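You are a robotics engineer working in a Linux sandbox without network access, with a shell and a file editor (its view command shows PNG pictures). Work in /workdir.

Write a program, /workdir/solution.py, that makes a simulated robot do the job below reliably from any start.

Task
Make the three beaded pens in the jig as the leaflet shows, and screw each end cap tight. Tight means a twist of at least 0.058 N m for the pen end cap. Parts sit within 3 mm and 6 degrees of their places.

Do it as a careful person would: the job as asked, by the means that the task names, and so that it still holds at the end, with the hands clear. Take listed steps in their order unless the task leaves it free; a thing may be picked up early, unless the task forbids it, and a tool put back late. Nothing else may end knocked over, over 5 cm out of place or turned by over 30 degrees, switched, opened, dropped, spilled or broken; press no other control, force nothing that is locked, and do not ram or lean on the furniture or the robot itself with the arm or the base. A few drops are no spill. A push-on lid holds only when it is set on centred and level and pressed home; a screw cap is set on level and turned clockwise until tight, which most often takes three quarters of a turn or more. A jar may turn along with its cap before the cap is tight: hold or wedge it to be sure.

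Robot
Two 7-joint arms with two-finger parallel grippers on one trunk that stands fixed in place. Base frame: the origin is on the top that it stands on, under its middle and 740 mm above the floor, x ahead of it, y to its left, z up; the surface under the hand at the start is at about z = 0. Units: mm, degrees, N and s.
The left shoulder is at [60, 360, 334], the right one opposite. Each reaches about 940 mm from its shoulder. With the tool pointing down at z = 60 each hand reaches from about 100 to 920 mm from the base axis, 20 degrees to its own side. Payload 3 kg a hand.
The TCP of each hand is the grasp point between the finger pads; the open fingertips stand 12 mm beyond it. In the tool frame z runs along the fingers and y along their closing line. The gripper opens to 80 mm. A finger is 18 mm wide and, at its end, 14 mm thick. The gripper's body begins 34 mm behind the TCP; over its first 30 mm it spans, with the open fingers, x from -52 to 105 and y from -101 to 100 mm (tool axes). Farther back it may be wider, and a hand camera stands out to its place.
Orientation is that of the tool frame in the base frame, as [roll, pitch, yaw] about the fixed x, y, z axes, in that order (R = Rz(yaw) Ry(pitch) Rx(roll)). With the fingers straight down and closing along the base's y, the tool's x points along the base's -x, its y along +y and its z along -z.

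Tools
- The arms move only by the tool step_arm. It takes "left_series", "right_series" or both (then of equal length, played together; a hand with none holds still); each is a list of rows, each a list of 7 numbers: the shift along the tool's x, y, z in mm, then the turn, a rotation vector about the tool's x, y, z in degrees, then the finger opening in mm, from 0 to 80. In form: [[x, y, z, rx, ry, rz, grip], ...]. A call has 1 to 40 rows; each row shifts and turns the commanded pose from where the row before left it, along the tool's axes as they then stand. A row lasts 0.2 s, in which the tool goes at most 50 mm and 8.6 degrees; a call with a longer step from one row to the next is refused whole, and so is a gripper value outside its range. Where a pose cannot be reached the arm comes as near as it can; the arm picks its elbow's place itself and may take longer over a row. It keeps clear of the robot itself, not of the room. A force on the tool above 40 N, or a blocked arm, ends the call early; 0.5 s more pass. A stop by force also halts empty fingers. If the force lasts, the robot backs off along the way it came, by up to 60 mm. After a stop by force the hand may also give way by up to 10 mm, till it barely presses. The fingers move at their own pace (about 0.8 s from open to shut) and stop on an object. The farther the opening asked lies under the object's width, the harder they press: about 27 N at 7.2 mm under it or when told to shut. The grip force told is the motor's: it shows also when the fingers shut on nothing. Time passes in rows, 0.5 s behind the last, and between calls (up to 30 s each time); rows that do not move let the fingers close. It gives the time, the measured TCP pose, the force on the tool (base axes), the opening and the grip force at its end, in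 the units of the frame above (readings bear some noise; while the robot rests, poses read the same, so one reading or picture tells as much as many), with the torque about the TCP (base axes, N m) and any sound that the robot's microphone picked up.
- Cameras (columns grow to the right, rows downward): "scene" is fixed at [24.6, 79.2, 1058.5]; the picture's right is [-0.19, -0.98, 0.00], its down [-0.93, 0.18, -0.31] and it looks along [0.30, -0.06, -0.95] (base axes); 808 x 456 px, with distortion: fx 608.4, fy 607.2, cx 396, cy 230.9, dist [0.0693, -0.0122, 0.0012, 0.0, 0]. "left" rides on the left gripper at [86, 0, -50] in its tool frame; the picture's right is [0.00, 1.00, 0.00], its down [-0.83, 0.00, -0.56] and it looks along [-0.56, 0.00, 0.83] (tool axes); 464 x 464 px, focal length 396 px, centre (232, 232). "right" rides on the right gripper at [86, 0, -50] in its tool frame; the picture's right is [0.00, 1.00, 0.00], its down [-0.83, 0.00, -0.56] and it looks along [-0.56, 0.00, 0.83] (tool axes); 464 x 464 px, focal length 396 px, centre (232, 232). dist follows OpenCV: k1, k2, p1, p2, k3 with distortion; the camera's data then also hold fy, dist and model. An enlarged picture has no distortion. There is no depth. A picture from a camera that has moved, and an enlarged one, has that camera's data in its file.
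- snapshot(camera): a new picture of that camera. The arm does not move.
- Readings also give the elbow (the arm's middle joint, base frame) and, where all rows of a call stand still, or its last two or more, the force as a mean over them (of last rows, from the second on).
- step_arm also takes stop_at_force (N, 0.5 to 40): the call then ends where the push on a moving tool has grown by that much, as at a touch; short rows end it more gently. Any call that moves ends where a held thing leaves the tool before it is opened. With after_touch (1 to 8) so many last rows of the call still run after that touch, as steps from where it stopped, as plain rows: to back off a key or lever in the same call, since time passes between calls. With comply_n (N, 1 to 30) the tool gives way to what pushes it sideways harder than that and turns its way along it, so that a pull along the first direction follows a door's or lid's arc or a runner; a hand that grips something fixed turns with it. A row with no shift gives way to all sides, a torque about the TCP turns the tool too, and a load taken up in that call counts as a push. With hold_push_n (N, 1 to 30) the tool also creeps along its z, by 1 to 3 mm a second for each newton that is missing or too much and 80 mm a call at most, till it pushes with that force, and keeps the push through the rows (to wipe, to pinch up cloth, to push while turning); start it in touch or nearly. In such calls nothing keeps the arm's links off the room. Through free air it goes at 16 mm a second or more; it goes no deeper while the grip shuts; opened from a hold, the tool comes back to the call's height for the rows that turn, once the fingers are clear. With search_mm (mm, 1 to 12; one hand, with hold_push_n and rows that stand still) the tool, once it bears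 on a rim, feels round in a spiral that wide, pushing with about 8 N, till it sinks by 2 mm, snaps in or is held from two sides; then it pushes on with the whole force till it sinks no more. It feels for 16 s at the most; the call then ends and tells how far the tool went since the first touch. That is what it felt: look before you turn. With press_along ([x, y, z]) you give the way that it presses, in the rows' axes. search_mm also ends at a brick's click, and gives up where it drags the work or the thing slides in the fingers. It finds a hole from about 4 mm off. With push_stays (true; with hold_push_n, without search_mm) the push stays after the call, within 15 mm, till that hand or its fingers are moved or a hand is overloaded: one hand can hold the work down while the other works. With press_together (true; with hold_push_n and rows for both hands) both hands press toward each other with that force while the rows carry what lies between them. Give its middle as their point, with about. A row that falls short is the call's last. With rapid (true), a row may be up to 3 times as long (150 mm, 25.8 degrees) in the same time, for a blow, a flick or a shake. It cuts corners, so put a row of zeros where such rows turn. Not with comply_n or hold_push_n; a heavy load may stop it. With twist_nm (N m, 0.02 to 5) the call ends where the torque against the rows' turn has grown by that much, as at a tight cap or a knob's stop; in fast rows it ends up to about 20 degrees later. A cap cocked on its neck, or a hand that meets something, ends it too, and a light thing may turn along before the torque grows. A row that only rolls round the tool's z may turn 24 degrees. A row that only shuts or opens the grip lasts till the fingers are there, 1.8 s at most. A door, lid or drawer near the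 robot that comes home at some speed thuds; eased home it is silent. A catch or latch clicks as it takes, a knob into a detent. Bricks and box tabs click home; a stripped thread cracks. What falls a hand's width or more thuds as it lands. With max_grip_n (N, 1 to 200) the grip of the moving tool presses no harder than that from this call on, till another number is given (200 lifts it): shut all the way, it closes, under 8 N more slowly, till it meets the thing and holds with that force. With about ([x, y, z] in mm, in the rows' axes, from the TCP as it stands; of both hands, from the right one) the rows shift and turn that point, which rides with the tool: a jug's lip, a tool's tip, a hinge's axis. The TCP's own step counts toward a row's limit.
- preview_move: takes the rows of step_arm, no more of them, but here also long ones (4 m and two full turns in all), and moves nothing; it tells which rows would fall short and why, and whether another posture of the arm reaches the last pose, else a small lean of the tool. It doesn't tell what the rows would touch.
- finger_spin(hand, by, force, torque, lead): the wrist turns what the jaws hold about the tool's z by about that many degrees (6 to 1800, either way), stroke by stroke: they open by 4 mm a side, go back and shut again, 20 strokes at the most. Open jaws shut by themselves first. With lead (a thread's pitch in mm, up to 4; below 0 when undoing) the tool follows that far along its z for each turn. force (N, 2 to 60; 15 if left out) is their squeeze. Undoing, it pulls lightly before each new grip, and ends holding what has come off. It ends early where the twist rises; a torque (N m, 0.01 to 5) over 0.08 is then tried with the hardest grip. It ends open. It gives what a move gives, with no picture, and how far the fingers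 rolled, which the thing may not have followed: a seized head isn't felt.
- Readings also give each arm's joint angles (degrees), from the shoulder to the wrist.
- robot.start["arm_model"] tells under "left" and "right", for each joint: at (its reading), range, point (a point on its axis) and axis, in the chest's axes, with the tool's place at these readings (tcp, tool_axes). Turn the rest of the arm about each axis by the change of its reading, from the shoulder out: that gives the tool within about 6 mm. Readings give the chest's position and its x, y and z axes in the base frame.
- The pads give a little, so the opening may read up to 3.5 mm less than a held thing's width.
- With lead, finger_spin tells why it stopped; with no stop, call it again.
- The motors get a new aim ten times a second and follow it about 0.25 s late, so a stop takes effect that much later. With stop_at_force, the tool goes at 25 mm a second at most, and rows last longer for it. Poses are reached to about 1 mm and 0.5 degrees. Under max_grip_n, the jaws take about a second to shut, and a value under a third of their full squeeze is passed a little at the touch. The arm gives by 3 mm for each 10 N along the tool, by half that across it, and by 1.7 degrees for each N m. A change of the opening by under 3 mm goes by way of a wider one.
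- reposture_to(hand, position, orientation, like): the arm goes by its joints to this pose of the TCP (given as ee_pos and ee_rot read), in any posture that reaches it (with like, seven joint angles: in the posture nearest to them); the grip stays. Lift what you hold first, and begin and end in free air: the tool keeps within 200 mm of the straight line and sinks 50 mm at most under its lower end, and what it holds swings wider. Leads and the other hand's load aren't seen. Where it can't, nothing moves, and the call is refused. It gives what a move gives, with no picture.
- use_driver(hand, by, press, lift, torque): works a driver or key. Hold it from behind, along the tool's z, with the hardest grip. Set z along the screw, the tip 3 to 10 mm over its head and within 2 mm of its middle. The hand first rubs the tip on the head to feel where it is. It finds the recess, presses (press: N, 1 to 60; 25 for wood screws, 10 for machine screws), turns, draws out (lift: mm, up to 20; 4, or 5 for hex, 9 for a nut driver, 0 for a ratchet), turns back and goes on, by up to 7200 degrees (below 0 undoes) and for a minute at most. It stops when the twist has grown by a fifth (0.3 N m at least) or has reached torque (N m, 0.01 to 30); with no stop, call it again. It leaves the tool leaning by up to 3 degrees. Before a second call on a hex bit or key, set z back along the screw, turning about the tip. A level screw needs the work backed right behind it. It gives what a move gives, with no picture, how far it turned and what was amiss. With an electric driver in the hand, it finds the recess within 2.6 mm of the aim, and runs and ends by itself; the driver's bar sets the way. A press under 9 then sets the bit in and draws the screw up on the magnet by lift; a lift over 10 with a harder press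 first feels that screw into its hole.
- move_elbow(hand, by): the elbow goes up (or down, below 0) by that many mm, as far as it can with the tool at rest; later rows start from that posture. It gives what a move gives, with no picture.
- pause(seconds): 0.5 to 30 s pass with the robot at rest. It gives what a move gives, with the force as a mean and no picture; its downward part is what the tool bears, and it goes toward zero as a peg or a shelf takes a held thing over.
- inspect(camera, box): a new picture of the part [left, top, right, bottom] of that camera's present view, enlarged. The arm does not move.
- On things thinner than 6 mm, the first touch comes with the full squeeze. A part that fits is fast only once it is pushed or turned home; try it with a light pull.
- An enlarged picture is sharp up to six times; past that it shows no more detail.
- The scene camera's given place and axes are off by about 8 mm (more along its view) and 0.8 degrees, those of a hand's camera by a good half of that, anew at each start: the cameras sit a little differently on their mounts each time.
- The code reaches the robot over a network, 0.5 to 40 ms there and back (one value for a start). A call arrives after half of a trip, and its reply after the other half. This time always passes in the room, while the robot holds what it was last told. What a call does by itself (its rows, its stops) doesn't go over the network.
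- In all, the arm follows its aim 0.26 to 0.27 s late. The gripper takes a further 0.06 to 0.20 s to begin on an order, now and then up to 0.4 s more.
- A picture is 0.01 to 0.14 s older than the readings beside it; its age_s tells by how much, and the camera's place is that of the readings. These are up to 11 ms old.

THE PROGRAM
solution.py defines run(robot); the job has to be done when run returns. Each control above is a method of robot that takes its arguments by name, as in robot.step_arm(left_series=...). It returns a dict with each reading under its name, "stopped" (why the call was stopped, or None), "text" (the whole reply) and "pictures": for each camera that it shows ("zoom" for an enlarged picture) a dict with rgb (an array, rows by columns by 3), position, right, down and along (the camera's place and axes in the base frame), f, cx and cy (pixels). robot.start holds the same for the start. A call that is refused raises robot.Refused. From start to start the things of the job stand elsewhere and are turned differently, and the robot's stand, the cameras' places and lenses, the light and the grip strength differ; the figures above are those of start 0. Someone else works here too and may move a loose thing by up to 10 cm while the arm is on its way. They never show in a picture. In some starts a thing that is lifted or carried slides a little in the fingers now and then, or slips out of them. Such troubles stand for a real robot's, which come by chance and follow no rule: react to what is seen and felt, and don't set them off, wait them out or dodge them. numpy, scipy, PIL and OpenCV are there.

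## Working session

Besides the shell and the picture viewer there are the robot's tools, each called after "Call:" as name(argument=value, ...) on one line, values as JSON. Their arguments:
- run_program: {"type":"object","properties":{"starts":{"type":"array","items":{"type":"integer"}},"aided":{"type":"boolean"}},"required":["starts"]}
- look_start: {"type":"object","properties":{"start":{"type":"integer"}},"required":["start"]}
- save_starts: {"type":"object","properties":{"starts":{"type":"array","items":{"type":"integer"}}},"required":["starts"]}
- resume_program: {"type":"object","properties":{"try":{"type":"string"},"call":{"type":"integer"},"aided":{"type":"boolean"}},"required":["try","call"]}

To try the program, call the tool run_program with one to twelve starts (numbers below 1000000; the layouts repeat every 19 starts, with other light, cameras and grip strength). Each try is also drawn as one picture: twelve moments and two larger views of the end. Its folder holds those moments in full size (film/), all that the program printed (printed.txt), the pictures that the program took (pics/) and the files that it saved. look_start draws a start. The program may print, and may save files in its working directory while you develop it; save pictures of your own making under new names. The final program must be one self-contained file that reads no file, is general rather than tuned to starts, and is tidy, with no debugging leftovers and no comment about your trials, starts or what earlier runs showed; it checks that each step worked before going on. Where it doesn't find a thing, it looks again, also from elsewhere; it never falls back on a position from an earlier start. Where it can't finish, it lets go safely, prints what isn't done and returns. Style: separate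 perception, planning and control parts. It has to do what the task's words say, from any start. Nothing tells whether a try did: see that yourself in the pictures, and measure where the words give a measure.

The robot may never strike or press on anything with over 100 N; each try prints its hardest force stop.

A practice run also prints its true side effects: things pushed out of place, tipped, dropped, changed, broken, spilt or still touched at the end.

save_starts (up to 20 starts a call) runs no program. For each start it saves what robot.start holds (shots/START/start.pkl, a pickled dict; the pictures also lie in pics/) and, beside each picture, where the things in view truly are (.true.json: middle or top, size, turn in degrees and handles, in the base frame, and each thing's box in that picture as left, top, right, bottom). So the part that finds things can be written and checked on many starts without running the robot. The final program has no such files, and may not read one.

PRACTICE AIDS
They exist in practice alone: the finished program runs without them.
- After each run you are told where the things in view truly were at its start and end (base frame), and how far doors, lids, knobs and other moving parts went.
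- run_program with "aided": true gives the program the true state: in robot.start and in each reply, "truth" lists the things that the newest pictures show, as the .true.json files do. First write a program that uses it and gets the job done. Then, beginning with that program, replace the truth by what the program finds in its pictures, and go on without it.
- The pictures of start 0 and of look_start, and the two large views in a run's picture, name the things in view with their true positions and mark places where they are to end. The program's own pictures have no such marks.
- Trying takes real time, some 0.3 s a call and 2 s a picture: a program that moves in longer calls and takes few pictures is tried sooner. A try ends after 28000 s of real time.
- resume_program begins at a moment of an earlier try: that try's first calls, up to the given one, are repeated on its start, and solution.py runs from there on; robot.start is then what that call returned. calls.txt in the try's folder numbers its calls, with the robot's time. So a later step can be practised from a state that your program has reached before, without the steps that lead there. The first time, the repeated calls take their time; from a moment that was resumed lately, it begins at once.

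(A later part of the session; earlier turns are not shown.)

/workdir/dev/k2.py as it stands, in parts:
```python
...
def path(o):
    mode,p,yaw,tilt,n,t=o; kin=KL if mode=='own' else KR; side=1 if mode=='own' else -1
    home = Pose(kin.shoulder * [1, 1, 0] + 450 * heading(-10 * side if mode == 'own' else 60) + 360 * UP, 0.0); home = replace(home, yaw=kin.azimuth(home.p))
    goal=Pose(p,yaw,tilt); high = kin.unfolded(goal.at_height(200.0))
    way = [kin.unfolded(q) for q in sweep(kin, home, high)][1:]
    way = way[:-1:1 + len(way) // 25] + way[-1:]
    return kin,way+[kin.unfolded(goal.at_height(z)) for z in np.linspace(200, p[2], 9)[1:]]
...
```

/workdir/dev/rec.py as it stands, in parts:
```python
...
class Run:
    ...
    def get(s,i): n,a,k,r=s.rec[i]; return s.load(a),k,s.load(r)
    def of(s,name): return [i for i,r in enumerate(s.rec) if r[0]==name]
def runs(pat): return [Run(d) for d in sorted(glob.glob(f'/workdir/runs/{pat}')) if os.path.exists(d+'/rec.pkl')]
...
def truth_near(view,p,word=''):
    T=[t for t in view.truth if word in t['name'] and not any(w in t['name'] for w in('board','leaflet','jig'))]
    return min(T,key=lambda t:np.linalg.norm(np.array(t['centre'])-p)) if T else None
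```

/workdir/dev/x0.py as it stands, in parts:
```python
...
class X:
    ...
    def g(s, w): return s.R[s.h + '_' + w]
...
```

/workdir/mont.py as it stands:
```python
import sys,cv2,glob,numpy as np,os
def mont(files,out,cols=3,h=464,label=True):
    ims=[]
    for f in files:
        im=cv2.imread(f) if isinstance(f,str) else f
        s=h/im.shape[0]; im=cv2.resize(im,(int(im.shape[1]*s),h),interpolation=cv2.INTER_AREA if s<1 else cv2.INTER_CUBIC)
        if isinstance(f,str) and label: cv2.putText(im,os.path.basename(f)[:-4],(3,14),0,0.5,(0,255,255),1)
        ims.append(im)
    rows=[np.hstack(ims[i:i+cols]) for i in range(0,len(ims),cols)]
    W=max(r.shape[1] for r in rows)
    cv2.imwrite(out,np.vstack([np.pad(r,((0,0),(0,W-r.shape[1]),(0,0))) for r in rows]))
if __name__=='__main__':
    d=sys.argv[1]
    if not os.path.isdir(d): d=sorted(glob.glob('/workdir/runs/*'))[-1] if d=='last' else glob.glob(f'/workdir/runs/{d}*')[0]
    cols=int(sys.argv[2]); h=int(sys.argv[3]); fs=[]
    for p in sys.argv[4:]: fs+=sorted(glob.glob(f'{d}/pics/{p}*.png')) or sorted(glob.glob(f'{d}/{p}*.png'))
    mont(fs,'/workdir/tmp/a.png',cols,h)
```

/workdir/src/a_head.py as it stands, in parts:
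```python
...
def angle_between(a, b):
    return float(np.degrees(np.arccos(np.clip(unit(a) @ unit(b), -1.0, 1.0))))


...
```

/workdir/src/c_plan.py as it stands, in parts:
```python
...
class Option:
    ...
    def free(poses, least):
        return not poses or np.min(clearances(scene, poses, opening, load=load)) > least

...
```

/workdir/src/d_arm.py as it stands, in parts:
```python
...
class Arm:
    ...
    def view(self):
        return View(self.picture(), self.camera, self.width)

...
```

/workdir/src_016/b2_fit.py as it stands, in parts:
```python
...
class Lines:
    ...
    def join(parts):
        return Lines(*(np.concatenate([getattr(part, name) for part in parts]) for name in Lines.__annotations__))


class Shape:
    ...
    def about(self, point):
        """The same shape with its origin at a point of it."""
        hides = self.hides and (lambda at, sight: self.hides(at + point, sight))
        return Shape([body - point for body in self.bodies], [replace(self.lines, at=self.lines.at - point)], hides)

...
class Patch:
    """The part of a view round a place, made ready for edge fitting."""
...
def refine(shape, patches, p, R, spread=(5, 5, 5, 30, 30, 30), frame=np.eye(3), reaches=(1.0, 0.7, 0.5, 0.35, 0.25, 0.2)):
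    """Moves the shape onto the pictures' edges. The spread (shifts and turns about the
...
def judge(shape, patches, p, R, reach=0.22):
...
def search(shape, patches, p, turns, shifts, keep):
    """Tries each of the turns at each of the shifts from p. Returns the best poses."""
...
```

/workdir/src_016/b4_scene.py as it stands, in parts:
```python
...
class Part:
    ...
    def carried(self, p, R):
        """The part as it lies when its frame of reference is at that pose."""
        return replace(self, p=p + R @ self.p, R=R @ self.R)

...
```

```bash
cd /workdir && cat > dev/ml.py <<'EOF'
import sys; sys.path.insert(0,'dev')
from rec import *
from collections import defaultdict
S=defaultdict(list); ims=[]
for r in runs('019_start*'):
    for i in r.of('measure_load'):
        (g,view),k,res=r.get(i)
        part=g.carried(view.tool_p,view.tool_R); t=truth_near(view,res.carried(view.tool_p,view.tool_R).p)
        if t is None: continue
        kind=g.kind
        spare=max(kind.length/2-kind.radius,0.0); pivot=np.clip(-g.p@g.axis,-spare,spare)*UP
        shape,patches=kind.shape.about(pivot),[Patch(view,part.p,0.7*kind.length+14)]
        rigid=refine(shape,patches,part.p+part.R@pivot,part.R,spread=(0.05,0.5,2.0,1,0.5,3),frame=view.tool_R)
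        w=res.carried(view.tool_p,view.tool_R); free=judge(shape,patches,w.p+w.R@pivot,w.R)
        f=lambda R:(lambda a:min(a,180-a))(angle_between(R[:,2],UP)); tt=min(t['tilt'],180-t['tilt'])
        S[kind.name].append((abs(f(rigid.R)-tt),abs(f(w.R)-tt),free.evidence-rigid.evidence,rigid.evidence,angle_between(rigid.R[:,2],w.R[:,2]),r.dir[-2:],i))
for k,v in S.items():
    a=np.array([x[:5] for x in v]); print(k,len(v),'rigid err',np.percentile(a[:,0],[50,90,100]).round(1),'free err',np.percentile(a[:,1],[50,90,100]).round(1),'gain',np.percentile(a[:,2],[50,90,100]).round(1),'ev',np.percentile(a[:,3],[0,50]).round(1))
    print('    ',[(round(x[0]),round(x[1]),round(x[2],1),x[5],x[6]) for x in v if max(x[0],x[1])>4][:14])
EOF
python3 dev/ml.py
```

```text
barrel 99 rigid err [0.3 0.6 0.7] free err [0.4 0.7 0.8] gain [ 0.1  3.2 13. ] ev [33.3 56.9]
     []
end cap 51 rigid err [0.2 0.7 1. ] free err [0.4 0.8 2. ] gain [-0.   0.9  2.2] ev [ 9.1 14.4]
     []
round bead 162 rigid err [0.4 0.9 8.9] free err [0.8 1.6 6.4] gain [ 0.4  1.3 19.3] ev [-12.6  19.8]
     [(7, 6, np.float64(-0.0), '47', 77), (7, 6, np.float64(0.4), '47', 78), (5, 1, np.float64(4.2), '51', 109), (1, 6, np.float64(-1.3), '51', 113), (1, 6, np.float64(0.1), '51', 115), (9, 0, np.float64(19.3), '51', 127)]
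daisy bead 45 rigid err [0.4 0.8 1.7] free err [ 1.4  8.5 15.1] gain [1.7 5.2 6.3] ev [ 8.2 17.9]
     [(2, 5, np.float64(2.1), '52', 110), (0, 9, np.float64(5.7), '54', 94), (0, 8, np.float64(4.9), '54', 97), (1, 14, np.float64(4.7), '54', 99), (0, 9, np.float64(5.1), '54', 101), (0, 13, np.float64(4.0), '54', 103), (0, 15, np.float64(3.9), '54', 110), (0, 15, np.float64(3.4), '54', 111)]
wooden bead 27 rigid err [0.3 0.7 1.9] free err [0.4 1.  1.1] gain [0.1 0.9 1.5] ev [10.4 22.1]
     []
lantern bead 27 rigid err [0.3 0.5 0.6] free err [0.5 1.1 1.6] gain [0.2 1.3 2.6] ev [16.6 31.5]
     []
```

```bash
cd /workdir && cat src/b1_camera.py; cat dev/ed.py; python3 - <<'EOF'
import re,glob,numpy as np
for f in sorted(glob.glob('/workdir/runs/019_start*/log.txt')):
    J=None;out={}
    for l in open(f):
        m=re.search(r'survey -> jig .*? yaw (\S+)',l)
        if m: J=float(m[1])
        m=re.search(r'measure_barrel \S+ (\d)v barrel \[ *(\S+) +(\S+) +(\S+?) *\] lean \S+ yaw (\S+) sup (\S+) .*<(\w+) barrel err \[ *(\S+) +(\S+) +(\S+?) *\] yaw (\S+)',l)
        if m and float(m[4])>79.5 and abs(float(m[8]))<3 and abs(float(m[9]))<3 and J is not None: out.setdefault(m[7],[]).append('%d/%d'%(round((float(m[11])-J+30)%60-30),round((float(m[5])-J)%60-30)))
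    print(f.split('/')[-2],{k:' '.join(v[:5]) for k,v in out.items()})
EOF
```

```text
# ======================================================================================
# Perception: cameras
# ======================================================================================

class Camera:
    """A hand camera: how far it sits off its nominal mount (shift and turn, own axes), how
    well that is known, and how far its arm's frame lies off the common one."""

    def __init__(self):
        self.error, self.doubt, self.arm_offset = np.zeros(6), 9.0, np.zeros(3)


class View:
    """One picture together with the poses of its camera and of the tool that bears it."""

    def __init__(self, picture, camera, opening):
        self.rgb, self.camera, self.opening = np.asarray(picture["rgb"], np.uint8), camera, opening
        self.f, self.centre = float(picture["f"]), np.array([picture["cx"], picture["cy"]]) - 0.5
        u, _, vt = np.linalg.svd(np.column_stack([picture["right"], picture["down"], picture["along"]]))
        self.nominal = np.array(picture["position"], float), u @ vt
        self.place()

    def place(self):
        position, axes = self.nominal
        self.eye = position + self.camera.arm_offset + axes @ self.camera.error[:3]
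        self.axes = axes @ turn(self.camera.error[3:])
        self.tool_R = axes @ CAMERA_AXES.T
        self.tool_p = position + self.camera.arm_offset - self.tool_R @ CAMERA_AT

    def depth(self, points):
        return (np.asarray(points, float) - self.eye) @ self.axes[:, 2]

    def project(self, points):
        local = (np.asarray(points, float) - self.eye) @ self.axes
        return self.centre + self.f * local[..., :2] / np.maximum(local[..., 2:], 1.0)

    def rays(self, pixels):
        flat = (np.asarray(pixels, float) - self.centre) / self.f
        return unit(np.concatenate([flat, np.ones_like(flat[..., :1])], -1) @ self.axes.T)

    def on_level(self, pixels, z):
        rays = self.rays(pixels)
        return self.eye + rays * ((z - self.eye[2]) / np.minimum(rays[..., 2:], -1e-3))

    def shows(self, points):
        """Whether these points lie in the picture with no finger before them."""
        pixels, doubt = self.project(points), self.camera.doubt
        inside = ((pixels >= 2) & (pixels <= np.array(self.rgb.shape[1::-1]) - 3)).all(-1)
        eye, ray = (self.eye - self.tool_p) @ self.tool_R, (points - self.eye) @ self.tool_R
        inward, onward = np.maximum(-ray[..., 0], 1e-6), np.maximum(ray[..., 2], 1e-6)
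        enter = (eye[0] - 9.0 - doubt) / inward
        leave = np.minimum(np.minimum((eye[0] + 11.0) / inward, (12.0 + doubt - eye[2]) / onward), 1.0)
        return inside & ((leave < enter) | (np.abs(eye[1] + leave * ray[..., 1]) < self.opening / 2 - doubt))


def match_features(views):
    """Pairs of views with the pixels at which both show the same spots."""
    sift, found = cv2.SIFT_create(900, contrastThreshold=0.015, enable_precise_upscale=True), []
    for view in views:
        rows, columns = np.indices(view.rgb.shape[:2])
        mask = view.shows(view.eye + 400 * view.rays(np.dstack([columns, rows]))).astype(np.uint8)
        points, descriptors = sift.detectAndCompute(cv2.cvtColor(view.rgb, cv2.COLOR_RGB2GRAY), mask)
        found.append((np.array([point.pt for point in points]), descriptors))
    pairs = []
    for i, (points_i, descriptors_i) in enumerate(found):
        for j, (points_j, descriptors_j) in enumerate(found[:i]):
            if min(len(points_i), len(points_j)) < 8 or np.linalg.norm(views[i].eye - views[j].eye) < 40:
                continue
            good = np.array([(a.queryIdx, a.trainIdx) for a, b in cv2.BFMatcher().knnMatch(descriptors_i, descriptors_j, k=2)
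                             if a.distance < 0.75 * b.distance])
            if len(good) >= 6:
                pairs.append((views[i], views[j], points_i[good[:, 0]], points_j[good[:, 1]]))
    return pairs


def epipolar_errors(a, b, pixels_a, pixels_b):
    base, rays_b = unit(b.eye - a.eye), b.rays(pixels_b)
    normal_a, normal_b = cross(base, a.rays(pixels_a)), cross(base, rays_b)
    return a.f * (normal_a * rays_b).sum(1) / np.sqrt((normal_a ** 2 + normal_b ** 2).sum(1))


def triangulate(a, b, pixels_a, pixels_b):
    rays_a, rays_b = a.rays(pixels_a), b.rays(pixels_b)
    across = cross(rays_a, rays_b)
    reach = (cross(b.eye - a.eye, rays_b) * across).sum(1) / np.maximum((across ** 2).sum(1), 1e-9)
    return a.eye + rays_a * reach[:, None]


def calibrate(cameras, views):
    """Finds the two cameras' errors from spots seen in several views. Returns those spots."""
    pairs = match_features(views)
    spread = np.array(2 * [12.0, 12.0, 12.0, 1.0, 1.0, 1.0] + 3 * [0.7])

    def errors(x):
        for camera, error, sign in zip(cameras, (x[:6], x[6:12]), (0.5, -0.5)):
            camera.error, camera.arm_offset = error, sign * x[12:]
        for view in views:
            view.place()
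        return [epipolar_errors(*pair) for pair in pairs]

    x = np.zeros(15)
    for scale in (5.0, 2.0, 0.8, 0.4, 0.25):
        kept = [np.abs(error) < 4 * scale for error in errors(x)]
        pairs = [(a, b, pa[keep], pb[keep]) for (a, b, pa, pb), keep in zip(pairs, kept) if keep.sum() >= 5]
        x = optimize.least_squares(lambda x: np.concatenate([*errors(x), 0.25 * x / spread]), x,
                                   loss="soft_l1", f_scale=scale, max_nfev=4).x
    errors(x)
    for camera in cameras:
        camera.doubt = 3.0
    return np.vstack([np.zeros((0, 3))] + [triangulate(*pair) for pair in pairs])


def calibrate_near(camera, sightings, middle):
    """Refines a camera's error from close views of known places, given as (view, place,
    pixel). The places may be turned together about their middle."""
    start, spread = np.concatenate([camera.error, camera.arm_offset, [0.0]]), np.array([3, 3, 3, 0.5, 0.5, 0.5, 2, 2, 2, 1])

    def errors(x):
        camera.error, camera.arm_offset, R = x[:6], x[6:9], turn(x[9] * UP)
        for view, _, _ in sightings:
            view.place()
        return np.concatenate([(view.project(middle + R @ (place - middle)) - pixel) * view.depth(place) / view.f
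                               for view, place, pixel in sightings] + [0.15 * (x - start) / spread])

    x = optimize.least_squares(errors, start, loss="soft_l1", f_scale=0.2).x
    camera.doubt = 0.8
    return np.abs(errors(x)).mean()


def stitch(whole, quarters):
    """One fine picture from the enlarged quarters of a picture, evened out to its brightness."""
    rows = np.asarray(whole["rgb"]).shape[0] // 2
    evened = []
    for (i, j), quarter in zip(product((0, 1), repeat=2), quarters):
        wanted = np.asarray(whole["rgb"])[i * rows:(i + 1) * rows, j * rows:(j + 1) * rows].mean((0, 1))
        rgb = np.asarray(quarter["rgb"], np.float32)
        evened.append(np.clip(rgb * wanted / np.maximum(rgb.mean((0, 1)), 1.0), 0, 255).astype(np.uint8))
    return {**quarters[0], "rgb": np.vstack([np.hstack(evened[:2]), np.hstack(evened[2:])])}
def sub(f,a,b,n=1):
    import glob
    f=glob.glob(f'/workdir/src/{f}*.py')[0]
    s=open(f).read(); assert a in s,(f,a); open(f,'w').write(s.replace(a,b) if n==0 else s.replace(a,b,n))
def redef(f,start,new):
    """replace the def/class that begins with `start` (with its indentation) by new text"""
    import glob,re
    f=glob.glob(f'/workdir/src/{f}*.py')[0]
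    L=open(f).read().split('\n'); hits=[i for i,l in enumerate(L) if l.lstrip().startswith(start)]; assert len(hits)==1,(f,start,hits)
    i=hits[0]; ind=len(L[i])-len(L[i].lstrip()); j=i+1
    while j<len(L) and (not L[j].strip() or len(L[j])-len(L[j].lstrip())>ind): j+=1
    while not L[j-1].strip(): j-=1
    if not new.strip():
        while j<len(L) and not L[j].strip(): j+=1
        L[i:j]=[]
    else: L[i:j]=new.strip('\n').split('\n')
    open(f,'w').write('\n'.join(L))
019_start11 {'pink': '3/1 3/3 -8/-8 -7/-8', 'teal': '-2/-4 -2/-1 -8/-7 -7/-11', 'black': '5/1 4/1 -4/-1 -7/-8'}
019_start38 {'pink': '2/1 2/3 2/2 2/3 2/1', 'teal': '0/-2 0/-3 0/-1 0/0 0/-1', 'black': '-4/-1 -4/-5 -4/-7 -4/-1'}
019_start40 {'pink': '-3/-3 -3/-2 -3/2 -3/-3 -3/-3', 'teal': '0/0 0/1 0/-4 0/0 0/0', 'black': '-2/-4 -2/1 -1/4 -1/5'}
019_start41 {'pink': '0/-1 0/0 0/1 0/0 0/-1', 'teal': '0/-1 0/-2 0/-1 0/-6 0/-1', 'black': '0/4 0/-3 0/2 0/-2'}
019_start42 {}
019_start45 {'pink': '-2/-3 -2/-2 -2/-1 -2/-1 -2/0', 'teal': '2/4 2/2 2/-2', 'black': '0/3 0/1 0/1 0/-1'}
019_start47 {'pink': '0/1 0/0 0/1 0/0 0/0', 'teal': '-2/-6 -2/-2 -2/-6 -2/-3', 'black': '2/7 2/0 2/-3 2/-1'}
019_start48 {'pink': '0/-2 0/0 0/-2 0/-1 0/-4', 'teal': '1/5 1/-2 1/0 1/-3', 'black': '-1/2 -1/-5 -1/3 -1/3'}
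019_start5 {'pink': '0/0 0/0 -8/-8 -7/-7', 'teal': '-4/-4 -4/-4 -8/-8 -8/-8', 'black': '-1/-5'}
019_start51 {'pink': '0/2 0/0 0/0 0/-4 0/-3', 'teal': '5/2 5/6 5/5 5/3', 'black': '-5/-6 -5/-1 -5/-2 -2/-5'}
019_start52 {'pink': '-2/0 -2/-2 -2/-2 -2/-2 -2/-2', 'teal': '4/7 4/6 4/6 4/2', 'black': '-5/-7 -5/-8 -1/-4 -1/-3'}
019_start54 {'pink': '2/4 2/2 2/2 2/3 2/2', 'teal': '5/7 5/2 5/0 5/0', 'black': '-5/-5 -5/0 -4/-7 -4/-2'}
```

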